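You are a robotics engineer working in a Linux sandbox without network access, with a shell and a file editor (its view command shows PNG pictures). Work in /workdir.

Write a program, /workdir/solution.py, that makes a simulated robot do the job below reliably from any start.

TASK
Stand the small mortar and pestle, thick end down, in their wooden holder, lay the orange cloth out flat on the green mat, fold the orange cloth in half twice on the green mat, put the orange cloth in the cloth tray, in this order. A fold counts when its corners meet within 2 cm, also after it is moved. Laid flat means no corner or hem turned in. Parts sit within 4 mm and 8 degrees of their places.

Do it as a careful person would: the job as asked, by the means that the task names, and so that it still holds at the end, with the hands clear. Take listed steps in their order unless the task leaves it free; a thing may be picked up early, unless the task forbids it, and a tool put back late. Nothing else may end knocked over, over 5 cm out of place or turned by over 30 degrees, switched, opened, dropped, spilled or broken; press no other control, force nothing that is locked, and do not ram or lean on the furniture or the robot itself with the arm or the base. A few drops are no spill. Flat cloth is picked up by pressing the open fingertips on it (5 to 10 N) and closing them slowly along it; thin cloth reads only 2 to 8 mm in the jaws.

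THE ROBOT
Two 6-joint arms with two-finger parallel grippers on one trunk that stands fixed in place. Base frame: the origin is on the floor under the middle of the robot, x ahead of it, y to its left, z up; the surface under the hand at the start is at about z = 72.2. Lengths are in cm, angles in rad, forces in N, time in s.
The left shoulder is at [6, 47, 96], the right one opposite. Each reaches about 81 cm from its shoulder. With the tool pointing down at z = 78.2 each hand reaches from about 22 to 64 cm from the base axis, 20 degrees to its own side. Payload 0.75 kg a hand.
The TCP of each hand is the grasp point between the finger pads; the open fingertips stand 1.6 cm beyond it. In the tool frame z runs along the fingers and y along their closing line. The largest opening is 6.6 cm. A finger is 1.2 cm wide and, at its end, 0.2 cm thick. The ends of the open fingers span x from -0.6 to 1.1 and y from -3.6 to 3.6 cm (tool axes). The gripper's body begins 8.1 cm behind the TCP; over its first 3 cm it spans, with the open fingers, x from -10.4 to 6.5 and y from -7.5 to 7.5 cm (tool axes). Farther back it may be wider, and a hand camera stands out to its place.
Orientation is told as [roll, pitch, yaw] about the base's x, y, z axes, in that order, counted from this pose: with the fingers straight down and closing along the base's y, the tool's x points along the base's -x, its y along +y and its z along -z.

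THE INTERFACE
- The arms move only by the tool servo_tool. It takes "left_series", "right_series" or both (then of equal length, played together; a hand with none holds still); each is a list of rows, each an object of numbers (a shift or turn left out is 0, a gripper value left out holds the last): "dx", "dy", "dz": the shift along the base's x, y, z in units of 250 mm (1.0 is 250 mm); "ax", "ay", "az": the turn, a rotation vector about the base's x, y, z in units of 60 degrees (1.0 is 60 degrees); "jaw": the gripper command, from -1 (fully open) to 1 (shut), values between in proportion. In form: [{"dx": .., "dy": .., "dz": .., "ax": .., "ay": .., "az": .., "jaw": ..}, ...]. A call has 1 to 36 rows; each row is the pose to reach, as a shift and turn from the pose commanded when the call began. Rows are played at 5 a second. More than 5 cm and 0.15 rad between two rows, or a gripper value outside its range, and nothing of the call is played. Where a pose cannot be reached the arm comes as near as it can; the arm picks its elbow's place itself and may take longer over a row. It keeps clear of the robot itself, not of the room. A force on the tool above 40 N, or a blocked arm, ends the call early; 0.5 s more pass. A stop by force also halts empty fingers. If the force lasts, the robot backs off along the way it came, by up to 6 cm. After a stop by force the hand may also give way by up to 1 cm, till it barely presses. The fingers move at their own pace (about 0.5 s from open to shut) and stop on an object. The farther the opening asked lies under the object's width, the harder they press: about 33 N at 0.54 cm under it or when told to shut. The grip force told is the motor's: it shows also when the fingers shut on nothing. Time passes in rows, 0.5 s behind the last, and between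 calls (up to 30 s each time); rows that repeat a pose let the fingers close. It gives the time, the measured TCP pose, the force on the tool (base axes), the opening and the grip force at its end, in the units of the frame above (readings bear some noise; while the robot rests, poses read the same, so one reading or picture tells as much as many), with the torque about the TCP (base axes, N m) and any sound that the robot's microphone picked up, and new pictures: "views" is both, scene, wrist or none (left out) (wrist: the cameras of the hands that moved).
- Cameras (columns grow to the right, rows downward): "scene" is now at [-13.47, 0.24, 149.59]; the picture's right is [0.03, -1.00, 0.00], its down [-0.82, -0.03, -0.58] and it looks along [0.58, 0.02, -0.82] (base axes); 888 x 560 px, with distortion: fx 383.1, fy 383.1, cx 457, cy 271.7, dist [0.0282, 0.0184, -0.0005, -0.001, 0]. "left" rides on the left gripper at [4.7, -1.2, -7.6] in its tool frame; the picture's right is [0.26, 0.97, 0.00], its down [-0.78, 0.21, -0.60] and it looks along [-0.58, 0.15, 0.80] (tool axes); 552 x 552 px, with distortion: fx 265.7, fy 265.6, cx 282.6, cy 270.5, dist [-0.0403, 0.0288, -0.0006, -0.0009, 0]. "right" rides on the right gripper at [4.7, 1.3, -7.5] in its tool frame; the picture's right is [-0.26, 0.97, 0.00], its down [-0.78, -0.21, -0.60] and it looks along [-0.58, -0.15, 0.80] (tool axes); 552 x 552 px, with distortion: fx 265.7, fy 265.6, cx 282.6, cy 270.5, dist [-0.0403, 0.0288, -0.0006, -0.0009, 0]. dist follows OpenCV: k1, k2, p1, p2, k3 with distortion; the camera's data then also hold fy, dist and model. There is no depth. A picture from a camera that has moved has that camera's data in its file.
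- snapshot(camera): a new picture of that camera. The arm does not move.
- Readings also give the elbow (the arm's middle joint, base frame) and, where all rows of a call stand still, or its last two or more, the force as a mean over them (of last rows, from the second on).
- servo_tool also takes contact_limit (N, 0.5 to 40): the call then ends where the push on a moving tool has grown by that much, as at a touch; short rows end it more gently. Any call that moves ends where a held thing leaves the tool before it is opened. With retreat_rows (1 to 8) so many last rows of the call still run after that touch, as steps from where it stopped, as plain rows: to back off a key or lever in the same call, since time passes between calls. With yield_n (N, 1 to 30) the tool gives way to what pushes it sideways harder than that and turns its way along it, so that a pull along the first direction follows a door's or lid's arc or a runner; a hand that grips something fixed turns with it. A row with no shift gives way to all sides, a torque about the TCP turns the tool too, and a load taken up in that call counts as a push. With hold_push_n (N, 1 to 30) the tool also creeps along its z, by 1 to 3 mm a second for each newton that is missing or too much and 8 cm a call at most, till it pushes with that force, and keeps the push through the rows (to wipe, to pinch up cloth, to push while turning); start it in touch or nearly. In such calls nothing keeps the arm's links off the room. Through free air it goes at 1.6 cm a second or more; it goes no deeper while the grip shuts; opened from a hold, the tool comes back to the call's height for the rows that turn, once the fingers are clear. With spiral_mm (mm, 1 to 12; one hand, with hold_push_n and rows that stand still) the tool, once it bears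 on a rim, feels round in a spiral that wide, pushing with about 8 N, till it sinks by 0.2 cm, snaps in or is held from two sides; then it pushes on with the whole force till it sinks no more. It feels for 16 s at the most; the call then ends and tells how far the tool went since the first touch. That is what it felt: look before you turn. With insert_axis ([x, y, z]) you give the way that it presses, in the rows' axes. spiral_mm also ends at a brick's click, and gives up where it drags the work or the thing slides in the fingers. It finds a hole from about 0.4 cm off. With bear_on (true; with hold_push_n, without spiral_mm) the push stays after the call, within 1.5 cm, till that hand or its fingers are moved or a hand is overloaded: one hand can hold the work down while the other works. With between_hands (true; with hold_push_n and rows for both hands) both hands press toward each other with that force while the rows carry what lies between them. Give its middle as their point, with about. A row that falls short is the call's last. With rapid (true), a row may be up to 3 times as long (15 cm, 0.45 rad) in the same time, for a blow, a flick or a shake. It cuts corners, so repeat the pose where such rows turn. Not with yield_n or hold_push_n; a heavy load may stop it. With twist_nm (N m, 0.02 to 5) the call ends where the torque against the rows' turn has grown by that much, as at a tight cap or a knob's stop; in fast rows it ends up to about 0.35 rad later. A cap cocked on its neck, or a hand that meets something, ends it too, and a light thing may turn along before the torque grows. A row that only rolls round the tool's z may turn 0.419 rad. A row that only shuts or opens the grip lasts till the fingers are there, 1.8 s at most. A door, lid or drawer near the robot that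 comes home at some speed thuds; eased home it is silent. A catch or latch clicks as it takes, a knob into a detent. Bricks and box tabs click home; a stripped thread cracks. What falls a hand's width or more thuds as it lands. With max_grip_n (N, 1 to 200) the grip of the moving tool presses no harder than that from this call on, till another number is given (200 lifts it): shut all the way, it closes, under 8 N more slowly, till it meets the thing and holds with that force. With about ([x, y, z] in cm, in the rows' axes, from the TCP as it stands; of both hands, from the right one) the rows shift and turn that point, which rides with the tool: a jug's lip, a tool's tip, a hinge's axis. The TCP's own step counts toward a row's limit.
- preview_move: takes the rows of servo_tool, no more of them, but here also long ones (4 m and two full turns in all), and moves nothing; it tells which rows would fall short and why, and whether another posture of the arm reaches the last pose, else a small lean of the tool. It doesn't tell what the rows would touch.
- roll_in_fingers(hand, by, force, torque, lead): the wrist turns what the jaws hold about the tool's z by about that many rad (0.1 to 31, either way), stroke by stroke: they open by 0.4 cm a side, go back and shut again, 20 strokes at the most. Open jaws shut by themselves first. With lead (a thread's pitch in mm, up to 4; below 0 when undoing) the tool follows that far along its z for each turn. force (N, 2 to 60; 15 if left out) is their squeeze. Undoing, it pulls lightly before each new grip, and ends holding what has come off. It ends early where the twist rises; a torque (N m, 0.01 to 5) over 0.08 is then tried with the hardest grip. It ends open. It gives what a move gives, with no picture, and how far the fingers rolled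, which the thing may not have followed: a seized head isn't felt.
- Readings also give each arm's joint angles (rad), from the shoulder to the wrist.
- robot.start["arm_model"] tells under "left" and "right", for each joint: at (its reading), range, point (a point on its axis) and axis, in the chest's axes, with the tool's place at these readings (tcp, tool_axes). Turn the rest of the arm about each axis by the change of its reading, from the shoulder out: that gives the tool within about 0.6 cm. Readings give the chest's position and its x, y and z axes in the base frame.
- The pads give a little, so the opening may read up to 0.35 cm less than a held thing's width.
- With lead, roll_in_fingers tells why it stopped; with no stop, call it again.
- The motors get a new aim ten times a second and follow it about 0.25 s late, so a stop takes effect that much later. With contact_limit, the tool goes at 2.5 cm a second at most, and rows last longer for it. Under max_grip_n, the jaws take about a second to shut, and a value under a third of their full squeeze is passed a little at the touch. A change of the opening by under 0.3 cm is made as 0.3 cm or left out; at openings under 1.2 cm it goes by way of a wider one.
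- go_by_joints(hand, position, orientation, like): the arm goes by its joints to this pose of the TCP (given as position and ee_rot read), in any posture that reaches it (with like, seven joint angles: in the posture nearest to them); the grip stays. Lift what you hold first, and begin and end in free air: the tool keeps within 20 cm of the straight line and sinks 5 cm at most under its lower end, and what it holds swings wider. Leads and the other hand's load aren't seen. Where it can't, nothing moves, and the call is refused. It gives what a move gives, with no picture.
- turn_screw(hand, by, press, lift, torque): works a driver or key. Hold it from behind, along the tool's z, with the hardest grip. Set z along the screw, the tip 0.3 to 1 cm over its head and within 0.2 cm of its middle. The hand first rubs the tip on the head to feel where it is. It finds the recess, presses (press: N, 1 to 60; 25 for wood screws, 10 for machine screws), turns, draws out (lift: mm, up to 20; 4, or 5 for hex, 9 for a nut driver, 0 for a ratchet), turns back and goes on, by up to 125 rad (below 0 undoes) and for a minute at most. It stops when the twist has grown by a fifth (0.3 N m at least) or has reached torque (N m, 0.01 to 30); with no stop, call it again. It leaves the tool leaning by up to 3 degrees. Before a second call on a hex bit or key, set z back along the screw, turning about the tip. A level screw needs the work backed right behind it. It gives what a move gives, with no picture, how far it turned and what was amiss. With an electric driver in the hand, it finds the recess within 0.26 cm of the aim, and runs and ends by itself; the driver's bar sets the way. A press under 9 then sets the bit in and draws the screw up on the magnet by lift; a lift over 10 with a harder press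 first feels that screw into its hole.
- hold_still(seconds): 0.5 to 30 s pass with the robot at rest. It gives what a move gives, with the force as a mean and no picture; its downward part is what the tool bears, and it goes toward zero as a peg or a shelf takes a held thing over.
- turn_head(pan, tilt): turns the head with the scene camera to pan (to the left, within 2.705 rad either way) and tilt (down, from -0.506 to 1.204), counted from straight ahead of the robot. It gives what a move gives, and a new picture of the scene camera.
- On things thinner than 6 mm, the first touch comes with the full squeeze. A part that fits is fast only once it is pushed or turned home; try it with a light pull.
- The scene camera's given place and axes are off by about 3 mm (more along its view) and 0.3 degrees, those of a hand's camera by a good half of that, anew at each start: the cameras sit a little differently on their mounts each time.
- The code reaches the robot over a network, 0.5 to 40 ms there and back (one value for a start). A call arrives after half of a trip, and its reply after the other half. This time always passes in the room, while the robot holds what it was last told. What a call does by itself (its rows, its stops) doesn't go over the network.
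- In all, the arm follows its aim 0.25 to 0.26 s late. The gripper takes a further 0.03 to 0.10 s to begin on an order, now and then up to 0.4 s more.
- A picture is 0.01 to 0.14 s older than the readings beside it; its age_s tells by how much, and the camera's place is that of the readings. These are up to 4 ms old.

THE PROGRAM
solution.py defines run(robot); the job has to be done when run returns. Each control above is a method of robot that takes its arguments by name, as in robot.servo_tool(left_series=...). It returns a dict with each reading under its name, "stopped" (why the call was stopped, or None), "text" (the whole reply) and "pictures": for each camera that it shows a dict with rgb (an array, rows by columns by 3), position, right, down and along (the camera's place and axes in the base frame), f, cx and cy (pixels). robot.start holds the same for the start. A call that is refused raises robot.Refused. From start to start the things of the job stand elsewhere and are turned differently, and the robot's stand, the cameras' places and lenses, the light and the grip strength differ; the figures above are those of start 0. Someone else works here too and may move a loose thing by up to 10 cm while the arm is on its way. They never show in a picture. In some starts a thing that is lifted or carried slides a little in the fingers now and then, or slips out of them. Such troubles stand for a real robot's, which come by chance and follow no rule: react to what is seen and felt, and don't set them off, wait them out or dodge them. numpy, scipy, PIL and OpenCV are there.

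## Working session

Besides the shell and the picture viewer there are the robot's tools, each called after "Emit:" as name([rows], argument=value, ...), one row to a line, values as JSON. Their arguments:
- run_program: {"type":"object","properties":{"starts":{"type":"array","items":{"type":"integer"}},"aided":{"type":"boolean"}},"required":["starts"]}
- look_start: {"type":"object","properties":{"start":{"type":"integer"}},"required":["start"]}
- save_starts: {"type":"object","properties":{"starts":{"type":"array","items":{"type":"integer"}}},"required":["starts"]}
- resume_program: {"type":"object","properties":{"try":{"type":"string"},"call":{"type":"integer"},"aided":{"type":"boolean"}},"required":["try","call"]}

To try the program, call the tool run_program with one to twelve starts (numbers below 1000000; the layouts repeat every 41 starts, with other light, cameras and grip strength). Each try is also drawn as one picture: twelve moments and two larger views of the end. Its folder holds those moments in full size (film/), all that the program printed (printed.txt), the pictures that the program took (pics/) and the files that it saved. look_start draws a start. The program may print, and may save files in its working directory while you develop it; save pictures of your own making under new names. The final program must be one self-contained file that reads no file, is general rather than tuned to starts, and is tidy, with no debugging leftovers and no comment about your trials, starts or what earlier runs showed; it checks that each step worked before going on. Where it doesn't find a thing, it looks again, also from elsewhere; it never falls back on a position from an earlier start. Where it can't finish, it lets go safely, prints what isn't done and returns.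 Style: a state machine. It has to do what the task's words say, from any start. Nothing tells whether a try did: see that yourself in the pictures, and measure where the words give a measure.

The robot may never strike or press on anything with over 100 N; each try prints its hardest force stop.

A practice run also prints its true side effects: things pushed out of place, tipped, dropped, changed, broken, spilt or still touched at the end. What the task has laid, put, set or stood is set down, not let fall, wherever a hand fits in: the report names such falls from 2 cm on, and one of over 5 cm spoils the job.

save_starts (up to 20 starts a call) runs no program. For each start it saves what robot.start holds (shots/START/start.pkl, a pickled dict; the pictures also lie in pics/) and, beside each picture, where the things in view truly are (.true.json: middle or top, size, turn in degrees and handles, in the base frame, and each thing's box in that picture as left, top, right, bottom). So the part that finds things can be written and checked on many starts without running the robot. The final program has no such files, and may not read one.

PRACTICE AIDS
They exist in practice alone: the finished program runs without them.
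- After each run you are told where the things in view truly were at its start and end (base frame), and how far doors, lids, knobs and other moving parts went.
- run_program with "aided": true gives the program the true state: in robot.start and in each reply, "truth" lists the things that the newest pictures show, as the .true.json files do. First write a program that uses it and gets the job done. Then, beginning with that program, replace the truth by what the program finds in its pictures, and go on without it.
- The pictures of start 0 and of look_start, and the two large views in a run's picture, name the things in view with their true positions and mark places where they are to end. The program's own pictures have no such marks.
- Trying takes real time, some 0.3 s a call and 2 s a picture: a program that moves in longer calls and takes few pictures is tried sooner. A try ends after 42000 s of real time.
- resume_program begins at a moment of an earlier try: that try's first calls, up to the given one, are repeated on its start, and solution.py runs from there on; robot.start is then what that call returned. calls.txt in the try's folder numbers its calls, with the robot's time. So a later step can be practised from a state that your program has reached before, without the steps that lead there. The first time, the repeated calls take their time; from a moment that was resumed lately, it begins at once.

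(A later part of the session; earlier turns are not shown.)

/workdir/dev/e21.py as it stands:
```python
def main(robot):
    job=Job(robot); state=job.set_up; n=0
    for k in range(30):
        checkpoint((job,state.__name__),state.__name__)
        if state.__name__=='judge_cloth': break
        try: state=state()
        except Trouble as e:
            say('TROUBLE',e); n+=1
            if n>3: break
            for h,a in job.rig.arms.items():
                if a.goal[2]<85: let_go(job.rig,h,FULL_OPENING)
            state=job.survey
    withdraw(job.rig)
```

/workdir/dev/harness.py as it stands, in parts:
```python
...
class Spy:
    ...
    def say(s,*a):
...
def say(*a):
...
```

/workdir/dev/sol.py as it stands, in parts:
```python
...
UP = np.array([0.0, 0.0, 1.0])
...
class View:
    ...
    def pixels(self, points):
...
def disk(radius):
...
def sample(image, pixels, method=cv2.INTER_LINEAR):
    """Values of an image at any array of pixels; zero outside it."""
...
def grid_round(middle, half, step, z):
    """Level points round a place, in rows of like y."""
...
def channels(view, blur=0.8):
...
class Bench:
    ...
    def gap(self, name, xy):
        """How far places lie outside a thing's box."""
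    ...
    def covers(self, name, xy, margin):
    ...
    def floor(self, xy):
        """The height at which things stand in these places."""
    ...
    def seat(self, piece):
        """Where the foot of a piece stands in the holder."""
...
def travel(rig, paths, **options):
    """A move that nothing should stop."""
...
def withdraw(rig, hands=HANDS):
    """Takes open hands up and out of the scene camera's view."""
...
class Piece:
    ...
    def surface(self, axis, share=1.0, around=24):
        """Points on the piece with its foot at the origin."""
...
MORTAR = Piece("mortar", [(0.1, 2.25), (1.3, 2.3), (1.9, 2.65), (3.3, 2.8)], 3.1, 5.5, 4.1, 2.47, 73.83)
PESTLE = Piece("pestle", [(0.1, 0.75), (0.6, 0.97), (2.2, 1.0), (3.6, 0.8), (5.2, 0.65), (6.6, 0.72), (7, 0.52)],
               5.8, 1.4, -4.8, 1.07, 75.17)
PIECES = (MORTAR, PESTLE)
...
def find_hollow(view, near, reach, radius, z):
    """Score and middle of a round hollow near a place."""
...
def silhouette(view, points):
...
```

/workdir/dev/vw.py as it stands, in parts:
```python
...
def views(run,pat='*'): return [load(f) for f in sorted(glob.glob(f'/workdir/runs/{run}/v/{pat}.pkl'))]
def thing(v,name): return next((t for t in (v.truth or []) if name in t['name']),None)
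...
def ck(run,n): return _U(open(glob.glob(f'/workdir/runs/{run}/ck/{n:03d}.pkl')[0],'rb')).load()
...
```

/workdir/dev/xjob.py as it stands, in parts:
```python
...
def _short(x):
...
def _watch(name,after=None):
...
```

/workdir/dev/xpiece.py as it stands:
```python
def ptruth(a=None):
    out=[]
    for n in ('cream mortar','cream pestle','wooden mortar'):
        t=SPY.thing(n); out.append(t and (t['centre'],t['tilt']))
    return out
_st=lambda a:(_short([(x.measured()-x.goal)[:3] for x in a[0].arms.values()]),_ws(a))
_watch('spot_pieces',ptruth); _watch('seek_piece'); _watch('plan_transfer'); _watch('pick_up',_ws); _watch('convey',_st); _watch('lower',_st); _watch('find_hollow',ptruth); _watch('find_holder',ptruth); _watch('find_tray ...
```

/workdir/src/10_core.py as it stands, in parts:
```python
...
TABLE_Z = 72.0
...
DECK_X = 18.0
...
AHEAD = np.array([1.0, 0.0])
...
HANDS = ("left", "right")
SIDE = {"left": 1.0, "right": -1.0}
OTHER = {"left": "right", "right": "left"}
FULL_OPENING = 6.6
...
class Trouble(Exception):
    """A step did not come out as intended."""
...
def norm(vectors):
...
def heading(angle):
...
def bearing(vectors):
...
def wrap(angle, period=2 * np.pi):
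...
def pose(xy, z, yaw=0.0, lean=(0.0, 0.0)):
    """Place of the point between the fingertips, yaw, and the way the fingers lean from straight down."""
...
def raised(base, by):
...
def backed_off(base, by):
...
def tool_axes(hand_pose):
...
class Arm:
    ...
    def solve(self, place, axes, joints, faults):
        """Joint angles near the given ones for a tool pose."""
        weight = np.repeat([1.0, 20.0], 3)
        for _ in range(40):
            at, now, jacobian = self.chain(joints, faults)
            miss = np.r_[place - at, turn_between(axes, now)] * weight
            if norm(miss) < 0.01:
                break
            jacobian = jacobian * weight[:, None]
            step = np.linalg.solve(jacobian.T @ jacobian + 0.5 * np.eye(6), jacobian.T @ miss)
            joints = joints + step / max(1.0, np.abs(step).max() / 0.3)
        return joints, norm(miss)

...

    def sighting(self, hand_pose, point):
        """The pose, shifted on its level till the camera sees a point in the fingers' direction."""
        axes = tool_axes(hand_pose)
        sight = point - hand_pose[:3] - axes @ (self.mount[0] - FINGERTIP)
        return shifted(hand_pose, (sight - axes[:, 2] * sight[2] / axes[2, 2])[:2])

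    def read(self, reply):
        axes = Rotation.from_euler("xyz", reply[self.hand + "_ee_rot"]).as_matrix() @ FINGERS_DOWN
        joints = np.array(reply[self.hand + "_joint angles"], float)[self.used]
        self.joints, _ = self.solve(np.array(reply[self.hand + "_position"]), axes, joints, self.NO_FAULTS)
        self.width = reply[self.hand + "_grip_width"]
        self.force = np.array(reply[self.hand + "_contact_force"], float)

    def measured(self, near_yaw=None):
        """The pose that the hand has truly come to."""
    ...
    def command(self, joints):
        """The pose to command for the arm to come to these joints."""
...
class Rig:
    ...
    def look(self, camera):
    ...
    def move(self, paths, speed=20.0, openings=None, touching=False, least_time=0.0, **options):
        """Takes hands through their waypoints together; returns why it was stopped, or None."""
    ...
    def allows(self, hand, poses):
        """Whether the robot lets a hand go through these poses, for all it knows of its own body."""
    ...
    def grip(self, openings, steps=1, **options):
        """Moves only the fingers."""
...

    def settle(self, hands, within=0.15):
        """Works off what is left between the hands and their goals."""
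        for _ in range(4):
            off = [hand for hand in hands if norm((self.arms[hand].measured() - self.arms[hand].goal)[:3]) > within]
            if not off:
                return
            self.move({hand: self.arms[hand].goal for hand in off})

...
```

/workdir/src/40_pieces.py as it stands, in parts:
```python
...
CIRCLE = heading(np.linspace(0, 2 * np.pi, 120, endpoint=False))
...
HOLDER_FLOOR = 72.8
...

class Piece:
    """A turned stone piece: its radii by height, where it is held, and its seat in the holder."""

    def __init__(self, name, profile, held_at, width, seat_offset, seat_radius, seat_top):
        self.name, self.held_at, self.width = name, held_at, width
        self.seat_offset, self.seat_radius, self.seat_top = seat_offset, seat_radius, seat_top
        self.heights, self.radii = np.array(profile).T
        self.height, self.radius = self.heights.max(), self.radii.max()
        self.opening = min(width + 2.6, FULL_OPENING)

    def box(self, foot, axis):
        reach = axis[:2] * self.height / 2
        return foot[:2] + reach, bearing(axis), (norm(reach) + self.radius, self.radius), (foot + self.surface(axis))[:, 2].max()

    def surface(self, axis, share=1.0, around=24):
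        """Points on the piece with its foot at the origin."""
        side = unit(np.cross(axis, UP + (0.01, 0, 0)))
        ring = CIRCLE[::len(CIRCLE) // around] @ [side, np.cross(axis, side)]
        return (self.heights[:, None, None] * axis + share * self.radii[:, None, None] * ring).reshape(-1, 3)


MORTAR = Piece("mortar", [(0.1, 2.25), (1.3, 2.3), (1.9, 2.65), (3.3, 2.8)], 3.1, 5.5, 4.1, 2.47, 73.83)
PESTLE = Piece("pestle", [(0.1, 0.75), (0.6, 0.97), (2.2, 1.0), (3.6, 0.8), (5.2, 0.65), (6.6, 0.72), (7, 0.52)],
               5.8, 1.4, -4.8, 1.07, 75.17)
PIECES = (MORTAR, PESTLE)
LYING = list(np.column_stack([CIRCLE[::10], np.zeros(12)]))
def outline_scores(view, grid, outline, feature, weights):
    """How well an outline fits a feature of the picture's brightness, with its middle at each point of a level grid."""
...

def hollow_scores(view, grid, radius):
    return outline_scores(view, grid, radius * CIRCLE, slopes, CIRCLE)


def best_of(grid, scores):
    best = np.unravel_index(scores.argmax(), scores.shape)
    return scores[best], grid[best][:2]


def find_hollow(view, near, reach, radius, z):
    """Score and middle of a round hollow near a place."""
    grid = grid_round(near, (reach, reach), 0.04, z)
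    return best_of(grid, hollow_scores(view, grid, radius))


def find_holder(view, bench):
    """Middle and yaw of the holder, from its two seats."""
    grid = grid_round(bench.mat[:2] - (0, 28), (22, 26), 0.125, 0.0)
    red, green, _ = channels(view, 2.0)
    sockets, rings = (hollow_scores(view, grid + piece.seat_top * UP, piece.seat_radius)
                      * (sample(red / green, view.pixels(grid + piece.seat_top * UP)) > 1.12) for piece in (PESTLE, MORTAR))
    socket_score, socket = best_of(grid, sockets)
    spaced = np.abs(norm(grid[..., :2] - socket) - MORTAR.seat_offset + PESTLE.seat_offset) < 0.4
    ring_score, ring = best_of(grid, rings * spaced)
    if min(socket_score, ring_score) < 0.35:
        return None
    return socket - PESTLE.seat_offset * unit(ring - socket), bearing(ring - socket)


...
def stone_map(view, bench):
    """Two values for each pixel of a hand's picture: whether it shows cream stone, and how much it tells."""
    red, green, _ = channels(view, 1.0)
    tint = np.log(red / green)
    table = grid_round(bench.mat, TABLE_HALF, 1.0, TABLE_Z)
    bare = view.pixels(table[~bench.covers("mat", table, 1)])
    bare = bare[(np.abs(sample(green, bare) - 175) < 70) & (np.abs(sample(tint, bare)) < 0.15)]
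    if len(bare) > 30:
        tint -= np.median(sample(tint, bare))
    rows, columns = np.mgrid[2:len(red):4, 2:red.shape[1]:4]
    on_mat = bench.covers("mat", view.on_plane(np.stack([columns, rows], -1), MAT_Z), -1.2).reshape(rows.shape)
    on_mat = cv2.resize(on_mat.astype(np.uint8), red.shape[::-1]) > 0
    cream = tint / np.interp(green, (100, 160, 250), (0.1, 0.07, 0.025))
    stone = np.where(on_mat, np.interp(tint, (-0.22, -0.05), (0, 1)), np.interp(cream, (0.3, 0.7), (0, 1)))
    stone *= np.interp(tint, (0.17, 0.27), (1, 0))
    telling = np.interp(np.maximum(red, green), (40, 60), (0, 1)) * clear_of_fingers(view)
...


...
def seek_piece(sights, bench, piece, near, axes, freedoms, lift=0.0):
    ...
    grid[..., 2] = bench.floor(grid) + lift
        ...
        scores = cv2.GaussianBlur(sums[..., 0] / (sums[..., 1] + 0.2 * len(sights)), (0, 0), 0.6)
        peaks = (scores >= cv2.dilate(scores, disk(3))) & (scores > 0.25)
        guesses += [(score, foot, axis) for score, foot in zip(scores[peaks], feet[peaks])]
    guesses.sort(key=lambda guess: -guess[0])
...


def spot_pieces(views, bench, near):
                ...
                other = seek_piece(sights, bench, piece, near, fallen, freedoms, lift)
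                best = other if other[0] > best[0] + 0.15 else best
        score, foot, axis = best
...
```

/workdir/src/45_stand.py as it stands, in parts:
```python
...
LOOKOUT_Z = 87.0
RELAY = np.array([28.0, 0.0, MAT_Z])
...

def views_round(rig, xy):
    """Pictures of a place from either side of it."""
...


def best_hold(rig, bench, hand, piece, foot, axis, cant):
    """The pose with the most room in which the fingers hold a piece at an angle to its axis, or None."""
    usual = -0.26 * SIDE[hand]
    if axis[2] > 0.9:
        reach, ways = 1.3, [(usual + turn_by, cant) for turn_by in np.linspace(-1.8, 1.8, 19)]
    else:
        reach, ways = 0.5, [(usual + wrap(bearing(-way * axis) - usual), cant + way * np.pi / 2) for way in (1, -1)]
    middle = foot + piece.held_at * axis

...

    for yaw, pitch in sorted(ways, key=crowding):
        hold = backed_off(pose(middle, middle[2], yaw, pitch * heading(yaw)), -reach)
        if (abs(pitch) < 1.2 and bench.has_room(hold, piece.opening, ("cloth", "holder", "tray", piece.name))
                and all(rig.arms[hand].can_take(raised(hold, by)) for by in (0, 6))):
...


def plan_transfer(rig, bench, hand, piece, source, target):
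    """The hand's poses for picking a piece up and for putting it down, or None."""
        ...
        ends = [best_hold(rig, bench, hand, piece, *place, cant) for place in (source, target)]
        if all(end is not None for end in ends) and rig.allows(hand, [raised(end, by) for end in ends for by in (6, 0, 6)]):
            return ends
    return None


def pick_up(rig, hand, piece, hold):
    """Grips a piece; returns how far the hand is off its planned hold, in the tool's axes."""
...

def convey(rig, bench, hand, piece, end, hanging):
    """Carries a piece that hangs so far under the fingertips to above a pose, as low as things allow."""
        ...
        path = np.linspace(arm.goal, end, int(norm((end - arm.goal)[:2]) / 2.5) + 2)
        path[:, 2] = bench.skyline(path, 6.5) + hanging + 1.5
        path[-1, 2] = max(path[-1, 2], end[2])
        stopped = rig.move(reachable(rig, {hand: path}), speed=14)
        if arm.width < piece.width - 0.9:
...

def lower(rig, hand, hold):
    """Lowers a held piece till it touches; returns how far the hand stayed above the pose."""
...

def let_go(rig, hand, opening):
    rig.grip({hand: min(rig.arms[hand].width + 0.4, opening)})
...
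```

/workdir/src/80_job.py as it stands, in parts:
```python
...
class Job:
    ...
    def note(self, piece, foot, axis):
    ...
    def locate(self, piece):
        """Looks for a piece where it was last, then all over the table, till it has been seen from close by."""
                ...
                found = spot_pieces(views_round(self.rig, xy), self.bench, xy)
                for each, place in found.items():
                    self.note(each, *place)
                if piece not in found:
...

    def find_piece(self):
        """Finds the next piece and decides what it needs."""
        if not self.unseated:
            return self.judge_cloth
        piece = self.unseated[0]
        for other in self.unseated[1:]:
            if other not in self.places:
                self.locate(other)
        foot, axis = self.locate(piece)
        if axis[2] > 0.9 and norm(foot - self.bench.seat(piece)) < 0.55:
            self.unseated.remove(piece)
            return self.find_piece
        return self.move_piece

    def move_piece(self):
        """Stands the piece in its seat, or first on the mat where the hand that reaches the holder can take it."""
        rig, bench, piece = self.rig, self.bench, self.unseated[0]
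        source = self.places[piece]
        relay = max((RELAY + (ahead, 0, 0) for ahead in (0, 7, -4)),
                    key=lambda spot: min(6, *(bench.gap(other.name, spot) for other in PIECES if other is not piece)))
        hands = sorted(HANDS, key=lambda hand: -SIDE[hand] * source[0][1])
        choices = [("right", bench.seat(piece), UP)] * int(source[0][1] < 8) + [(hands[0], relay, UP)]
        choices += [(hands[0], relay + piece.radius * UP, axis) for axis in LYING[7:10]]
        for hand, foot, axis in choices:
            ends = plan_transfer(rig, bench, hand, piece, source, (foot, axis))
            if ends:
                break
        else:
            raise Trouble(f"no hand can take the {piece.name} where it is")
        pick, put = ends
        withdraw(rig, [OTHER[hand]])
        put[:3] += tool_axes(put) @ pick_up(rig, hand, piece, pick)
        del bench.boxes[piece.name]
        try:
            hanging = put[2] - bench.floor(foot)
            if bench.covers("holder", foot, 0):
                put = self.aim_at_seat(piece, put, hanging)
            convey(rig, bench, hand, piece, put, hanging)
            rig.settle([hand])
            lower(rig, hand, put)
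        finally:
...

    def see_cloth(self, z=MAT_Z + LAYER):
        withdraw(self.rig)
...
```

View /tmp/m.png

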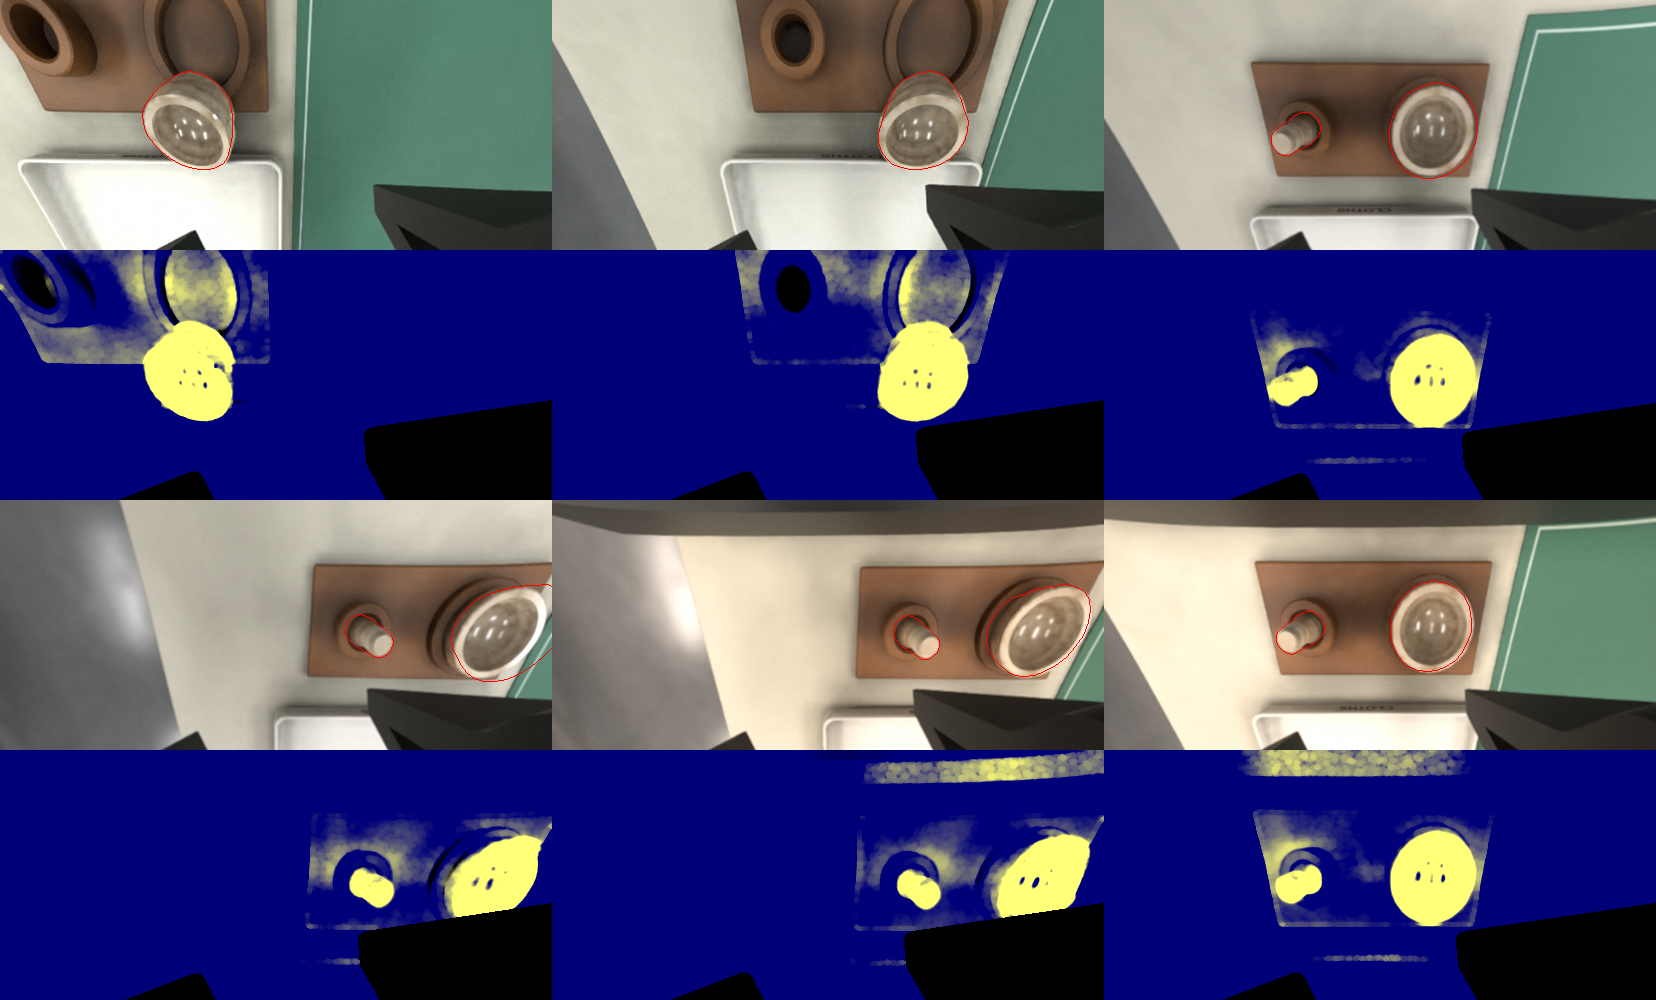

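```bash
cd /workdir/dev; cat > z3.py <<'E'
from vw import *
for r,n in (('052_start0',93),('052_start9',128),('052_start9',130),('052_start2',183),('052_start9',84)):
    job,_=ck(r,31); b=job.bench; v=views(r,'%03d*'%n)[0]
    off=np.r_[b.mat[:2]-thing(v,'green mat')['top'][:2],0]
    R,G,B=channels(v,1.0); tb=v.pixels(np.array([[34.,y,72] for y in np.arange(-10,0,.5)+b.mat[1]-40]))
    t=np.log(R/G); u=np.log(G/B); t0,u0,g0=[np.median(sample(x,tb)) for x in (t,u,G)]; t-=t0; u-=u0
    ms={}
    for p in PIECES:
        m=np.zeros(R.shape,np.uint8); c=np.array(thing(v,'cream '+p.name)['centre'])+off-UP*p.height/2
        cv2.fillConvexPoly(m,silhouette(v,c+p.surface(UP,0.8)[48:]).astype(np.int32),1); ms[p.name]=m>0
    m=np.zeros(R.shape,np.uint8); c=np.array(thing(v,'holder')['centre'])+off
    cv2.fillConvexPoly(m,silhouette(v,c+np.array([[x,y,-0.9] for x in(-3.6,3.6) for y in (-8,8)])).astype(np.int32),1)
    ms['wood']=(m>0)&~(cv2.dilate((ms['mortar']|ms['pestle']).astype(np.uint8),disk(18))>0)
    print(r,n,'table',round(t0,2),round(u0,2),g0)
    for k,m in ms.items():
        if 100<m.sum()<1e5: print('   ',k,'rg',np.percentile(t[m],[2,10,50,90,98]),'gb',np.percentile(u[m],[2,10,50,90,98]),'G',np.percentile(G[m]/g0,[2,10,50,90,98]),'d',np.percentile((t-0.7*u)[m],[2,10,50,90,98]))
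for r,ns in (('052_start0',(89,91)),('052_start9',(84,86)),('052_start9',(128,130)),('052_start2',(131,133)),('052_start2',(181,183))):
    job,_=ck(r,31); b=job.bench
    for n in ns:
        v=views(r,'%03d*'%n)[0]
        print(r,n,[(lambda f:(round(float(f[0]),2),f[1].round(2).tolist()))(find_hollow(v,b.seat(p),1.3,rad,72.8+h)) for p,rad,h in ((MORTAR,2.28,3.3),(PESTLE,-0.55,7),(PESTLE,-0.65,6.9))])
E
python3 z3.py
```

```text
052_start0 93 table 0.0 0.0 0.0
    mortar rg [0.04 0.06 0.1  0.13 0.16] gb [0.08 0.13 0.18 0.21 0.23] G [nan nan nan nan nan] d [-0.06 -0.04 -0.03 -0.01  0.01]
    wood rg [0.19 0.21 0.25 0.42 0.51] gb [0.16 0.18 0.24 0.55 0.67] G [nan nan nan nan nan] d [0.   0.05 0.08 0.09 0.11]
052_start9 128 table 0.03 0.08 200.20703
    mortar rg [0.03 0.07 0.1  0.11 0.13] gb [-0.01  0.04  0.09  0.11  0.12] G [0.4  0.43 0.53 0.7  0.85] d [0.02 0.03 0.04 0.04 0.05]
    pestle rg [0.05 0.05 0.08 0.14 0.22] gb [0.04 0.04 0.08 0.12 0.19] G [0.28 0.37 0.56 0.87 0.88] d [0.02 0.02 0.03 0.06 0.08]
    wood rg [0.2  0.24 0.27 0.29 0.31] gb [0.08 0.13 0.17 0.22 0.25] G [0.21 0.26 0.38 0.46 0.47] d [0.13 0.13 0.14 0.16 0.16]
052_start9 130 table 0.03 0.08 192.52179
    mortar rg [0.03 0.05 0.09 0.12 0.13] gb [-0.02  0.03  0.08  0.11  0.13] G [0.47 0.52 0.65 1.   1.12] d [0.02 0.03 0.03 0.04 0.05]
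    pestle rg [0.05 0.05 0.07 0.15 0.19] gb [0.03 0.04 0.07 0.13 0.15] G [0.34 0.42 0.68 0.99 1.  ] d [0.   0.01 0.03 0.06 0.08]
    wood rg [0.2  0.22 0.25 0.29 0.41] gb [0.08 0.1  0.15 0.21 0.4 ] G [0.17 0.31 0.44 0.54 0.57] d [0.12 0.14 0.15 0.15 0.16]
052_start2 183 table 0.05 0.13 240.10612
    mortar rg [0.06 0.08 0.12 0.14 0.16] gb [0.   0.05 0.1  0.13 0.15] G [0.39 0.42 0.54 0.77 0.85] d [0.04 0.04 0.05 0.06 0.06]
    pestle rg [0.07 0.08 0.15 0.28 0.35] gb [0.04 0.06 0.12 0.23 0.31] G [0.2  0.24 0.44 0.73 0.91] d [0.03 0.04 0.07 0.16 0.17]
    wood rg [0.04 0.24 0.29 0.31 0.32] gb [0.02 0.13 0.19 0.22 0.25] G [0.23 0.26 0.39 0.5  0.57] d [0.03 0.13 0.16 0.17 0.17]
052_start9 84 table 0.03 0.08 231.52222
    mortar rg [0.03 0.06 0.09 0.11 0.12] gb [-0.02  0.04  0.08  0.11  0.12] G [0.43 0.47 0.56 0.72 0.88] d [0.02 0.03 0.04 0.04 0.05]
    wood rg [0.2  0.23 0.27 0.31 0.43] gb [0.09 0.12 0.18 0.25 0.39] G [0.06 0.25 0.37 0.45 0.47] d [0.11 0.13 0.14 0.15 0.2 ]
052_start0 89 [(0.76, [28.08, -19.99]), (0.43, [27.8, -28.69]), (0.35, [28.08, -26.89])]
052_start0 91 [(0.81, [28.04, -18.63]), (0.29, [30.12, -29.05]), (0.35, [27.64, -27.25])]
052_start9 84 [(0.93, [28.7, -19.27]), (0.43, [27.94, -28.61]), (0.39, [27.42, -27.21])]
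052_start9 86 [(0.94, [28.74, -19.27]), (0.27, [28.7, -28.29]), (0.34, [27.42, -27.21])]
052_start9 128 [(0.93, [28.66, -19.35]), (0.92, [28.5, -28.53]), (0.81, [28.54, -28.53])]
052_start9 130 [(0.96, [28.62, -19.35]), (0.95, [28.46, -28.61]), (0.83, [28.46, -28.57])]
052_start2 131 [(0.93, [23.2, -34.27]), (0.29, [23.91, -41.6]), (0.3, [23.79, -41.8])]
052_start2 133 [(0.93, [23.28, -34.23]), (0.4, [22.19, -41.48]), (0.39, [22.11, -41.76])]
052_start2 181 [(0.96, [23.2, -34.19]), (0.92, [23.27, -43.2]), (0.8, [23.27, -43.2])]
052_start2 183 [(0.93, [23.2, -34.23]), (0.93, [23.23, -43.16]), (0.81, [23.23, -43.2])]/workdir/dev/z3.py:16: RuntimeWarning: divide by zero encountered in divide
  if 100<m.sum()<1e5: print('   ',k,'rg',np.percentile(t[m],[2,10,50,90,98]),'gb',np.percentile(u[m],[2,10,50,90,98]),'G',np.percentile(G[m]/g0,[2,10,50,90,98]),'d',np.percentile((t-0.7*u)[m],[2,10,50,90,98]))
numpy/lib/_function_base_impl.py:4671: RuntimeWarning: invalid value encountered in subtract
  diff_b_a = subtract(b, a)
```

```bash
cd /workdir; python3 - <<'E'
p='src/40_pieces.py'; s=open(p).read()
a=s.index('class Piece'); b=s.index('    def box(')
s=s[:a]+'''class Piece:
    """A turned stone piece: its radii by height, the circle on its top, where it is held, and its seat in the holder."""

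    def __init__(self, name, profile, top_circle, held_at, bite, seat_offset, seat_circle):
        self.name, self.top_circle, self.held_at, self.bite = name, top_circle, held_at, bite
        self.seat_offset, self.seat_circle = seat_offset, seat_circle
        self.heights, self.radii = np.array(profile).T
        self.height, self.radius = self.heights.max(), self.radii.max()
        self.width = 2 * np.interp(held_at, self.heights, self.radii)
        self.opening = min(self.width + 2.6, FULL_OPENING)

'''+s[b:]
a=s.index('MORTAR = Piece'); b=s.index('PIECES =')
s=s[:a]+'''# A circle is a radius and a height; it is darker inside than outside, or brighter if the radius is below zero.
MORTAR = Piece("mortar", [(0.1, 2.25), (1.3, 2.3), (1.9, 2.65), (3.3, 2.8)], top_circle=(2.28, 3.3),
               held_at=2.6, bite=1.6, seat_offset=4.1, seat_circle=(2.47, 1.03))
PESTLE = Piece("pestle", [(0.1, 0.75), (0.6, 0.97), (2.2, 1.0), (3.6, 0.8), (5.2, 0.65), (6.6, 0.72), (7, 0.52)],
               top_circle=(-0.55, 7.0), held_at=5.4, bite=1.8, seat_offset=-4.8, seat_circle=(1.07, 2.37))
'''+s[b:]
a=s.index('def hollow_scores'); b=s.index('def best_of')
s=s[:a]+'''def circle_scores(view, grid, circle):
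    radius, height = circle
    return outline_scores(view, grid + height * UP, radius * CIRCLE, slopes, CIRCLE)


'''+s[b:]
a=s.index('def find_hollow'); b=s.index('    socket_score, socket')
s=s[:a]+'''def find_circle(view, near, reach, circle):
    """Score and middle of a circle above a point or near it."""
    grid = grid_round(near, (reach, reach), 0.04, near[2])
    return best_of(grid, circle_scores(view, grid, circle))


def find_holder(view, bench):
    """Middle and yaw of the holder, from its two seats."""
    grid = grid_round(bench.mat[:2] - (0, 28), (22, 26), 0.125, HOLDER_FLOOR)
    red, green, _ = channels(view, 2.0)
    sockets, rings = (circle_scores(view, grid, circle) * (sample(red / green, view.pixels(grid + circle[1] * UP)) > 1.12)
                      for circle in (PESTLE.seat_circle, MORTAR.seat_circle))
'''+s[b:]
s=s.replace("np.interp(tint, (0.17, 0.27), (1, 0))","np.interp(tint, (0.15, 0.21), (1, 0))")
s=s.replace("& (scores > 0.25)\n","& (scores > 0.25) & (grid[..., 0] > DECK_X)\n")
s=s.replace("best = other if other[0] > best[0] + 0.15 else best","best = other if other[0] > max(best[0] + 0.15, 0.5) and other[1][2] > TABLE_Z else best")
s=s.rstrip('\n')+'''


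def is_seated(views, bench, piece):
    """Whether pictures from two sides show the piece's top right above its seat."""
    seat = bench.seat(piece)
    scores, middles = zip(*(find_circle(view, seat, 1.3, piece.top_circle) for view in views))
    return min(scores) > 0.6 and norm(middles[0] - middles[1]) < 0.3 and norm(np.mean(middles, 0) - seat[:2]) < 0.55


'''
open(p,'w').write(s)

p='src/10_core.py'; s=open(p).read()
s=s.replace('''    def settle(self''','''    def press_down(self, hand, force, **options):
        """Lets a hand sink till it bears on something."""
        arm = self.arms[hand]
        for _ in range(5):
            before = arm.measured()[2]
            if self.grip({hand: arm.opening}, steps=9, hold_push_n=force, insert_axis=[0, 0, -1], **options):
                return
            arm.goal, arm.aim = arm.measured(), arm.command(arm.joints)
            if options or before - arm.goal[2] < 0.4:
                return

    def settle(self''')
open(p,'w').write(s)

p='src/45_stand.py'; s=open(p).read()
a=s.index('    if axis[2] > 0.9:\n        reach'); b=s.index('    middle = foot')
s=s[:a]+'''    tilt = np.arccos(axis[2])
    if tilt < 0.15:
        ways = [(usual + turn_by, cant) for turn_by in np.linspace(-1.8, 1.8, 19)]
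    else:
        ways = [(usual + wrap(bearing(-way * axis) - usual), cant + way * tilt) for way in (1, -1)]
'''+s[b:]
s=s.replace('''        hold = backed_off(pose(middle, middle[2], yaw, pitch * heading(yaw)), -reach)
''','''        hold = backed_off(pose(middle, middle[2], yaw, pitch * heading(yaw)), -np.interp(abs(cant), (0, 0.7), (piece.bite, 0.5)))
''')
s=s.replace('''        if all(end is not None for end in ends) and rig.allows(hand, [raised(end, by) for end in ends for by in (6, 0, 6)]):
''','''        if all(end is not None for end in ends) \\
                and rig.allows(hand, [end + pose(-0.5 * AHEAD, by) for end in ends for by in (6, -0.8, 6)]):
''')
a=s.index('def pick_up'); b=s.index('def convey')
s=s[:a]+'''def pick_up(rig, bench, hand, piece, place, hold):
    """Grips a piece; returns how far the hand is off its planned hold, in the tool's axes."""
    arm = rig.arms[hand]
    over = backed_off(hold, 4.5)
    travel(rig, {hand: [raised(over, max(0, LOOKOUT_Z - 3 - over[2])), over]}, openings={hand: FULL_OPENING})
    rig.settle([hand])
    view = rig.look(hand)
    score, foot, _ = fit_piece([(view, stone_map(view, bench))], piece, *place, 2)
    if score < 0.3 or norm(foot - place[0]) > 0.6:
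        raise Trouble(f"the {piece.name} is not where it was")
    rig.grip({hand: piece.opening})
    if rig.move({hand: hold}, speed=5):
        raise Trouble(f"the fingers did not get round the {piece.name}")
    rig.settle([hand])
    off = (arm.measured() - hold)[:3] @ tool_axes(hold) * (1, 0, 1)
    rig.grip({hand: piece.width - 1.0}, steps=6)
    rig.grip({hand: 0.0})
    if abs(arm.width - piece.width) > 0.8:
        raise Trouble(f"the {piece.name} is not in the fingers")
    return off


'''+s[b:]
s=s.replace('''hanging + 1.5
        path[-1, 2] = max(path[-1, 2], end[2])
''','''hanging + 2.2
''')
a=s.index('def lower'); b=s.index('def let_go')
s=s[:a]+'''def set_down(rig, hand, hold, rim):
    """Lowers a held piece till it stands, and feels for its way in if it catches on a rim of that height."""
    rig.move({hand: raised(hold, rim + 1.5)}, speed=6)
    rig.settle([hand])
    rig.press_down(hand, 3.0)
    if rim and rig.arms[hand].goal[2] > hold[2] + 0.6 * rim:
        rig.press_down(hand, 8.0, spiral_mm=5)


'''+s[b:]
open(p,'w').write(s)

p='src/10_core.py'; s=open(p).read()
a=s.index('    def sighting'); b=s.index('    def read(')
s=s[:a]+s[b:]
open(p,'w').write(s)

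p='src/80_job.py'; s=open(p).read()
a=s.index('    def find_piece'); b=s.index('    def see_cloth')
s=s[:a]+'''    def find_piece(self):
        """Finds the next piece, and the other one so that the fingers can keep clear of it."""
        if not self.unseated:
            return self.judge_cloth
        for other in self.unseated[1:]:
            if other not in self.places:
                self.locate(other)
        foot, axis = self.locate(self.unseated[0])
        handy = axis[2] > 0.99 and foot[1] < RELAY[1] + 5 and not self.bench.covers("holder", foot, 1)
        return self.seat_piece if handy else self.relay_piece

    def take_piece(self, hand, foot, axis):
        """Picks the next piece up and brings it above a place; returns the poses of both ends, or None."""
        rig, bench, piece = self.rig, self.bench, self.unseated[0]
        withdraw(rig, [OTHER[hand]])
        ends = plan_transfer(rig, bench, hand, piece, self.places[piece], (foot, axis))
        if ends:
            pick, put = ends
            put[:3] += tool_axes(put) @ pick_up(rig, bench, hand, piece, self.places[piece], pick)
            del bench.boxes[piece.name]
            try:
                convey(rig, bench, hand, piece, put, put[2] - bench.floor(foot))
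            finally:
                self.note(piece, foot + (rig.arms[hand].measured() - put)[:3] * (1, 1, 0), axis)
        return ends

    def relay_piece(self):
        """Stands the piece on the mat between the hands; a fallen pestle may have to be turned there first."""
        piece = self.unseated[0]
        relay = max((RELAY + (ahead, 0, 0) for ahead in (0, 7, -3)),
                    key=lambda spot: min(7, *(self.bench.gap(other.name, spot) for other in PIECES if other is not piece)))
        hands = sorted(HANDS, key=lambda hand: -SIDE[hand] * self.places[piece][0][1])
        for foot, axis in [(relay, UP)] + [(relay + piece.radius * UP, axis) for axis in LYING[3:5] * (piece is PESTLE)]:
            for hand in hands:
                ends = self.take_piece(hand, foot, axis)
                if ends:
                    set_down(self.rig, hand, ends[1], 0.0)
                    let_go(self.rig, hand, piece.opening)
                    return self.find_piece
        raise Trouble(f"no hand can take the {piece.name} where it is")

    def seat_shift(self, piece, reach):
        """How far from where it should be the right hand's camera sees a seat; None if it doesn't."""
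        seat = self.bench.seat(piece)
        score, seen = find_circle(self.rig.look("right"), seat, reach, piece.seat_circle)
        return seen - seat[:2] if score > 0.45 else None

    def seat_piece(self):
        rig, bench, piece = self.rig, self.bench, self.unseated[0]
        travel(rig, {"right": lookout("right", bench.seat(piece))})
        shift = self.seat_shift(piece, 2.0)
        if shift is None:
            raise Trouble("the holder is not where it was")
        middle, *rest = bench.boxes["holder"]
        bench.boxes["holder"] = (middle + shift, *rest)
        source = self.places[piece]
        ends = self.take_piece("right", bench.seat(piece), UP)
        if not ends:
            return self.relay_piece
        pick, put = ends
        if PESTLE in self.unseated and self.seat_shift(PESTLE, 0.5) is None:
            convey(rig, bench, "right", piece, pick, pick[2] - source[0][2])
            set_down(rig, "right", pick, 0.0)
            self.note(piece, *source)
            raise Trouble("the holder is not where it was")
        set_down(rig, "right", put, piece.seat_circle[1])
        let_go(rig, "right", piece.opening)
        return self.check_seat

    def check_seat(self):
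        piece = self.unseated[0]
        if not is_seated(views_round(self.rig, self.bench.seat(piece)), self.bench, piece):
            raise Trouble(f"the {piece.name} does not sit in the holder")
        self.unseated.remove(piece)
        return self.find_piece

'''+s[b:]
s=s.replace('''                for each, place in found.items():
                    self.note(each, *place)''','''                for each in found.keys() & self.unseated:
                    self.note(each, *found[each])''')
open(p,'w').write(s)

p='src/45_stand.py'; s=open(p).read()
a=s.index('def views_round'); b=s.index('def best_hold')
s=s[:a]+'''def lookout(hand, place, aside=0.0):
    return pose(place[:2] + (1.5, aside), LOOKOUT_Z, -0.26 * SIDE[hand])


def views_round(rig, place):
    """Pictures of a place from either side of it."""
    hand = "left" if place[1] > 4 else "right"
    withdraw(rig, [OTHER[hand]])
    views = []
    for aside in np.copysign(6, rig.arms[hand].goal[1] - place[1]) * np.array([1, -1]):
        now = rig.arms[hand].goal
        travel(rig, {hand: [raised(now, max(0, LOOKOUT_Z - 3 - now[2])), lookout(hand, place, aside)]},
               openings={hand: FULL_OPENING})
        views.append(rig.look(hand))
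    return views


'''+s[b:]
open(p,'w').write(s)
p='dev/xpiece.py'; s=open(p).read()
s=s.replace("_watch('lower',_st); _watch('find_hollow',ptruth)","_watch('set_down',lambda a:_short(a[0].arms[a[1]].measured()-a[2])); _watch('find_circle',ptruth); _watch('is_seated')")
s+='''
_fp=fit_piece
def fit_piece(s,*a):
    r=_fp(s,*a)
    if len(s)==1: say('  lastlook',_short(r[0]),_short(r[1]-a[1]),ptruth())
    return r
'''
open(p,'w').write(s)
p='dev/e21.py'; s=open(p).read()
s=s.replace("if n>3: break","if n>4 or 'in sight' in str(e): break").replace('range(30)','range(40)')
open(p,'w').write(s)
E
dev/build.sh dev/xcloth.py dev/xjob.py dev/xpiece.py dev/e21.py
```

```text
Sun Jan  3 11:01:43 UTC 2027
```

Emit:
run_program(starts=[0,2,5,10], aided=true)

```text
start 0: the program ran to its end; ended at 277 s after 206 calls; force stops 0; side effects: none; picture: runs/053_start0/film.png
truly, at the start (base frame, cm): small cream mortar middle [32.1, 36.3, 73.7], turned 0.0 degrees; small cream pestle middle [24.6, 53.8, 75.5], turned 50.0 degrees; orange cloth middle [47.8, 42.5, 74.2], its own corners [[53.9, 39.0, 72.4], [45.2, 35.8, 72.1], [47.1, 39.7, 79.6], [51.4, 54.2, 72.1]], 23% lying open; green mat top [41.5, 8.0, 72.2], turned -90.0 degrees; cloth tray top [45.0, -24.5, 72.4], turned -90.0 degrees; wooden mortar holder middle [28.0, -23.5, 73.7], turned -90.0 degrees; cloth tray middle [45.0, -24.5, 73.2], turned -90.0 degrees
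truly, at the end (base frame, cm): small cream mortar middle [28.8, -19.0, 74.5], turned 2.0 degrees; small cream pestle middle [29.1, -28.1, 76.3], turned 61.0 degrees; orange cloth middle [47.8, 42.5, 74.2], its own corners [[53.9, 39.0, 72.4], [45.2, 35.8, 72.1], [47.1, 39.7, 79.6], [51.4, 54.2, 72.1]], 23% lying open; green mat top [41.5, 8.0, 72.2], turned -90.0 degrees; cloth tray top [45.0, -24.5, 72.4], turned -90.0 degrees; wooden mortar holder middle [29.0, -23.2, 73.7], turned -88.0 degrees; cloth tray middle [45.0, -24.5, 73.2], turned -90.0 degrees

start 2: the program ran to its end; ended at 280 s after 208 calls; force stops 0; side effects: none; picture: runs/053_start2/film.png
truly, at the start (base frame, cm): small cream mortar middle [27.3, 23.6, 73.7], turned -104.0 degrees; small cream pestle middle [28.9, 34.0, 75.5], turned -71.0 degrees; orange cloth middle [34.4, 29.0, 74.3], its own corners [[40.5, 27.0, 72.3], [33.2, 20.1, 72.1], [30.8, 25.4, 75.9], [38.0, 41.0, 72.2]], 20% lying open; green mat top [36.5, -7.0, 72.2], turned -90.0 degrees; cloth tray top [40.0, -39.5, 72.4], turned -90.0 degrees; wooden mortar holder middle [23.0, -38.5, 73.7], turned -90.0 degrees
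truly, at the end (base frame, cm): small cream mortar middle [23.5, -34.0, 75.0], turned -112.0 degrees; small cream pestle middle [33.3, 0.0, 73.1], turned -81.0 degrees; orange cloth middle [34.4, 29.0, 74.3], its own corners [[40.5, 27.0, 72.3], [33.2, 20.1, 72.1], [30.8, 25.4, 75.9], [38.0, 41.0, 72.2]], 20% lying open; green mat top [36.5, -7.0, 72.2], turned -90.0 degrees; cloth tray top [40.0, -39.5, 72.4], turned -90.0 degrees; wooden mortar holder middle [23.5, -38.2, 73.7], turned -91.0 degrees; cloth tray middle [40.0, -39.5, 73.2], turned -90.0 degrees

start 5: the program ran to its end; ended at 145 s after 116 calls; force stops 0; side effects: none; picture: runs/053_start5/film.png
truly, at the start (base frame, cm): small cream mortar middle [25.4, 21.0, 73.7], turned -96.0 degrees; small cream pestle middle [25.1, 28.3, 75.5], turned -97.0 degrees; orange cloth middle [40.5, 25.7, 73.9], its own corners [[45.3, 21.0, 72.3], [36.0, 20.7, 72.1], [41.4, 18.0, 77.3], [47.0, 36.7, 72.1]], 27% lying open; green mat top [36.5, -7.0, 72.2], turned -90.0 degrees; cloth tray top [40.0, -39.5, 72.4], turned -90.0 degrees
truly, at the end (base frame, cm): small cream mortar middle [23.0, -34.5, 75.0], turned -87.0 degrees; small cream pestle middle [25.1, 28.3, 75.5], turned -97.0 degrees; orange cloth middle [40.5, 25.7, 73.9], its own corners [[45.3, 21.0, 72.3], [36.0, 20.7, 72.1], [41.4, 18.0, 77.3], [47.0, 36.7, 72.1]], 27% lying open; green mat top [36.5, -7.0, 72.2], turned -90.0 degrees; cloth tray top [40.0, -39.5, 72.4], turned -90.0 degrees; wooden mortar holder middle [23.1, -38.8, 73.7], turned -90.0 degrees; cloth tray middle [40.0, -39.5, 73.2], turned -90.0 degrees

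start 10: the program ran to its end; ended at 435 s after 308 calls; force stops 0; side effects: none; picture: runs/053_start10/film.png
truly, at the start (base frame, cm): small cream mortar middle [25.7, 35.1, 73.7], turned -73.0 degrees; small cream pestle middle [45.6, 34.0, 75.5], turned -92.0 degrees; orange cloth middle [40.1, 44.7, 74.1], its own corners [[46.8, 42.3, 72.5], [38.5, 37.4, 72.1], [37.8, 44.1, 79.0], [44.4, 56.1, 72.1]], 22% lying open; green mat top [41.5, 8.0, 72.2], turned -90.0 degrees; cloth tray top [45.0, -24.5, 72.4], turned -90.0 degrees; wooden mortar holder middle [28.0, -23.5, 73.7], turned -90.0 degrees; cloth tray middle [45.0, -24.5, 73.2], turned -90.0 degrees
truly, at the end (base frame, cm): small cream mortar middle [27.8, -17.6, 74.5], turned -74.0 degrees; small cream pestle middle [27.5, -27.1, 77.7], turned -98.0 degrees; orange cloth middle [40.1, 44.7, 74.1], its own corners [[46.8, 42.3, 72.5], [38.5, 37.4, 72.1], [37.8, 44.1, 79.0], [44.4, 56.1, 72.1]], 22% lying open; green mat top [41.5, 8.0, 72.2], turned -90.0 degrees; cloth tray top [45.0, -24.5, 72.4], turned -90.0 degrees; wooden mortar holder middle [28.2, -21.8, 73.7], turned -86.0 degrees; cloth tray middle [45.0, -24.5, 73.2], turned -90.0 degrees
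```

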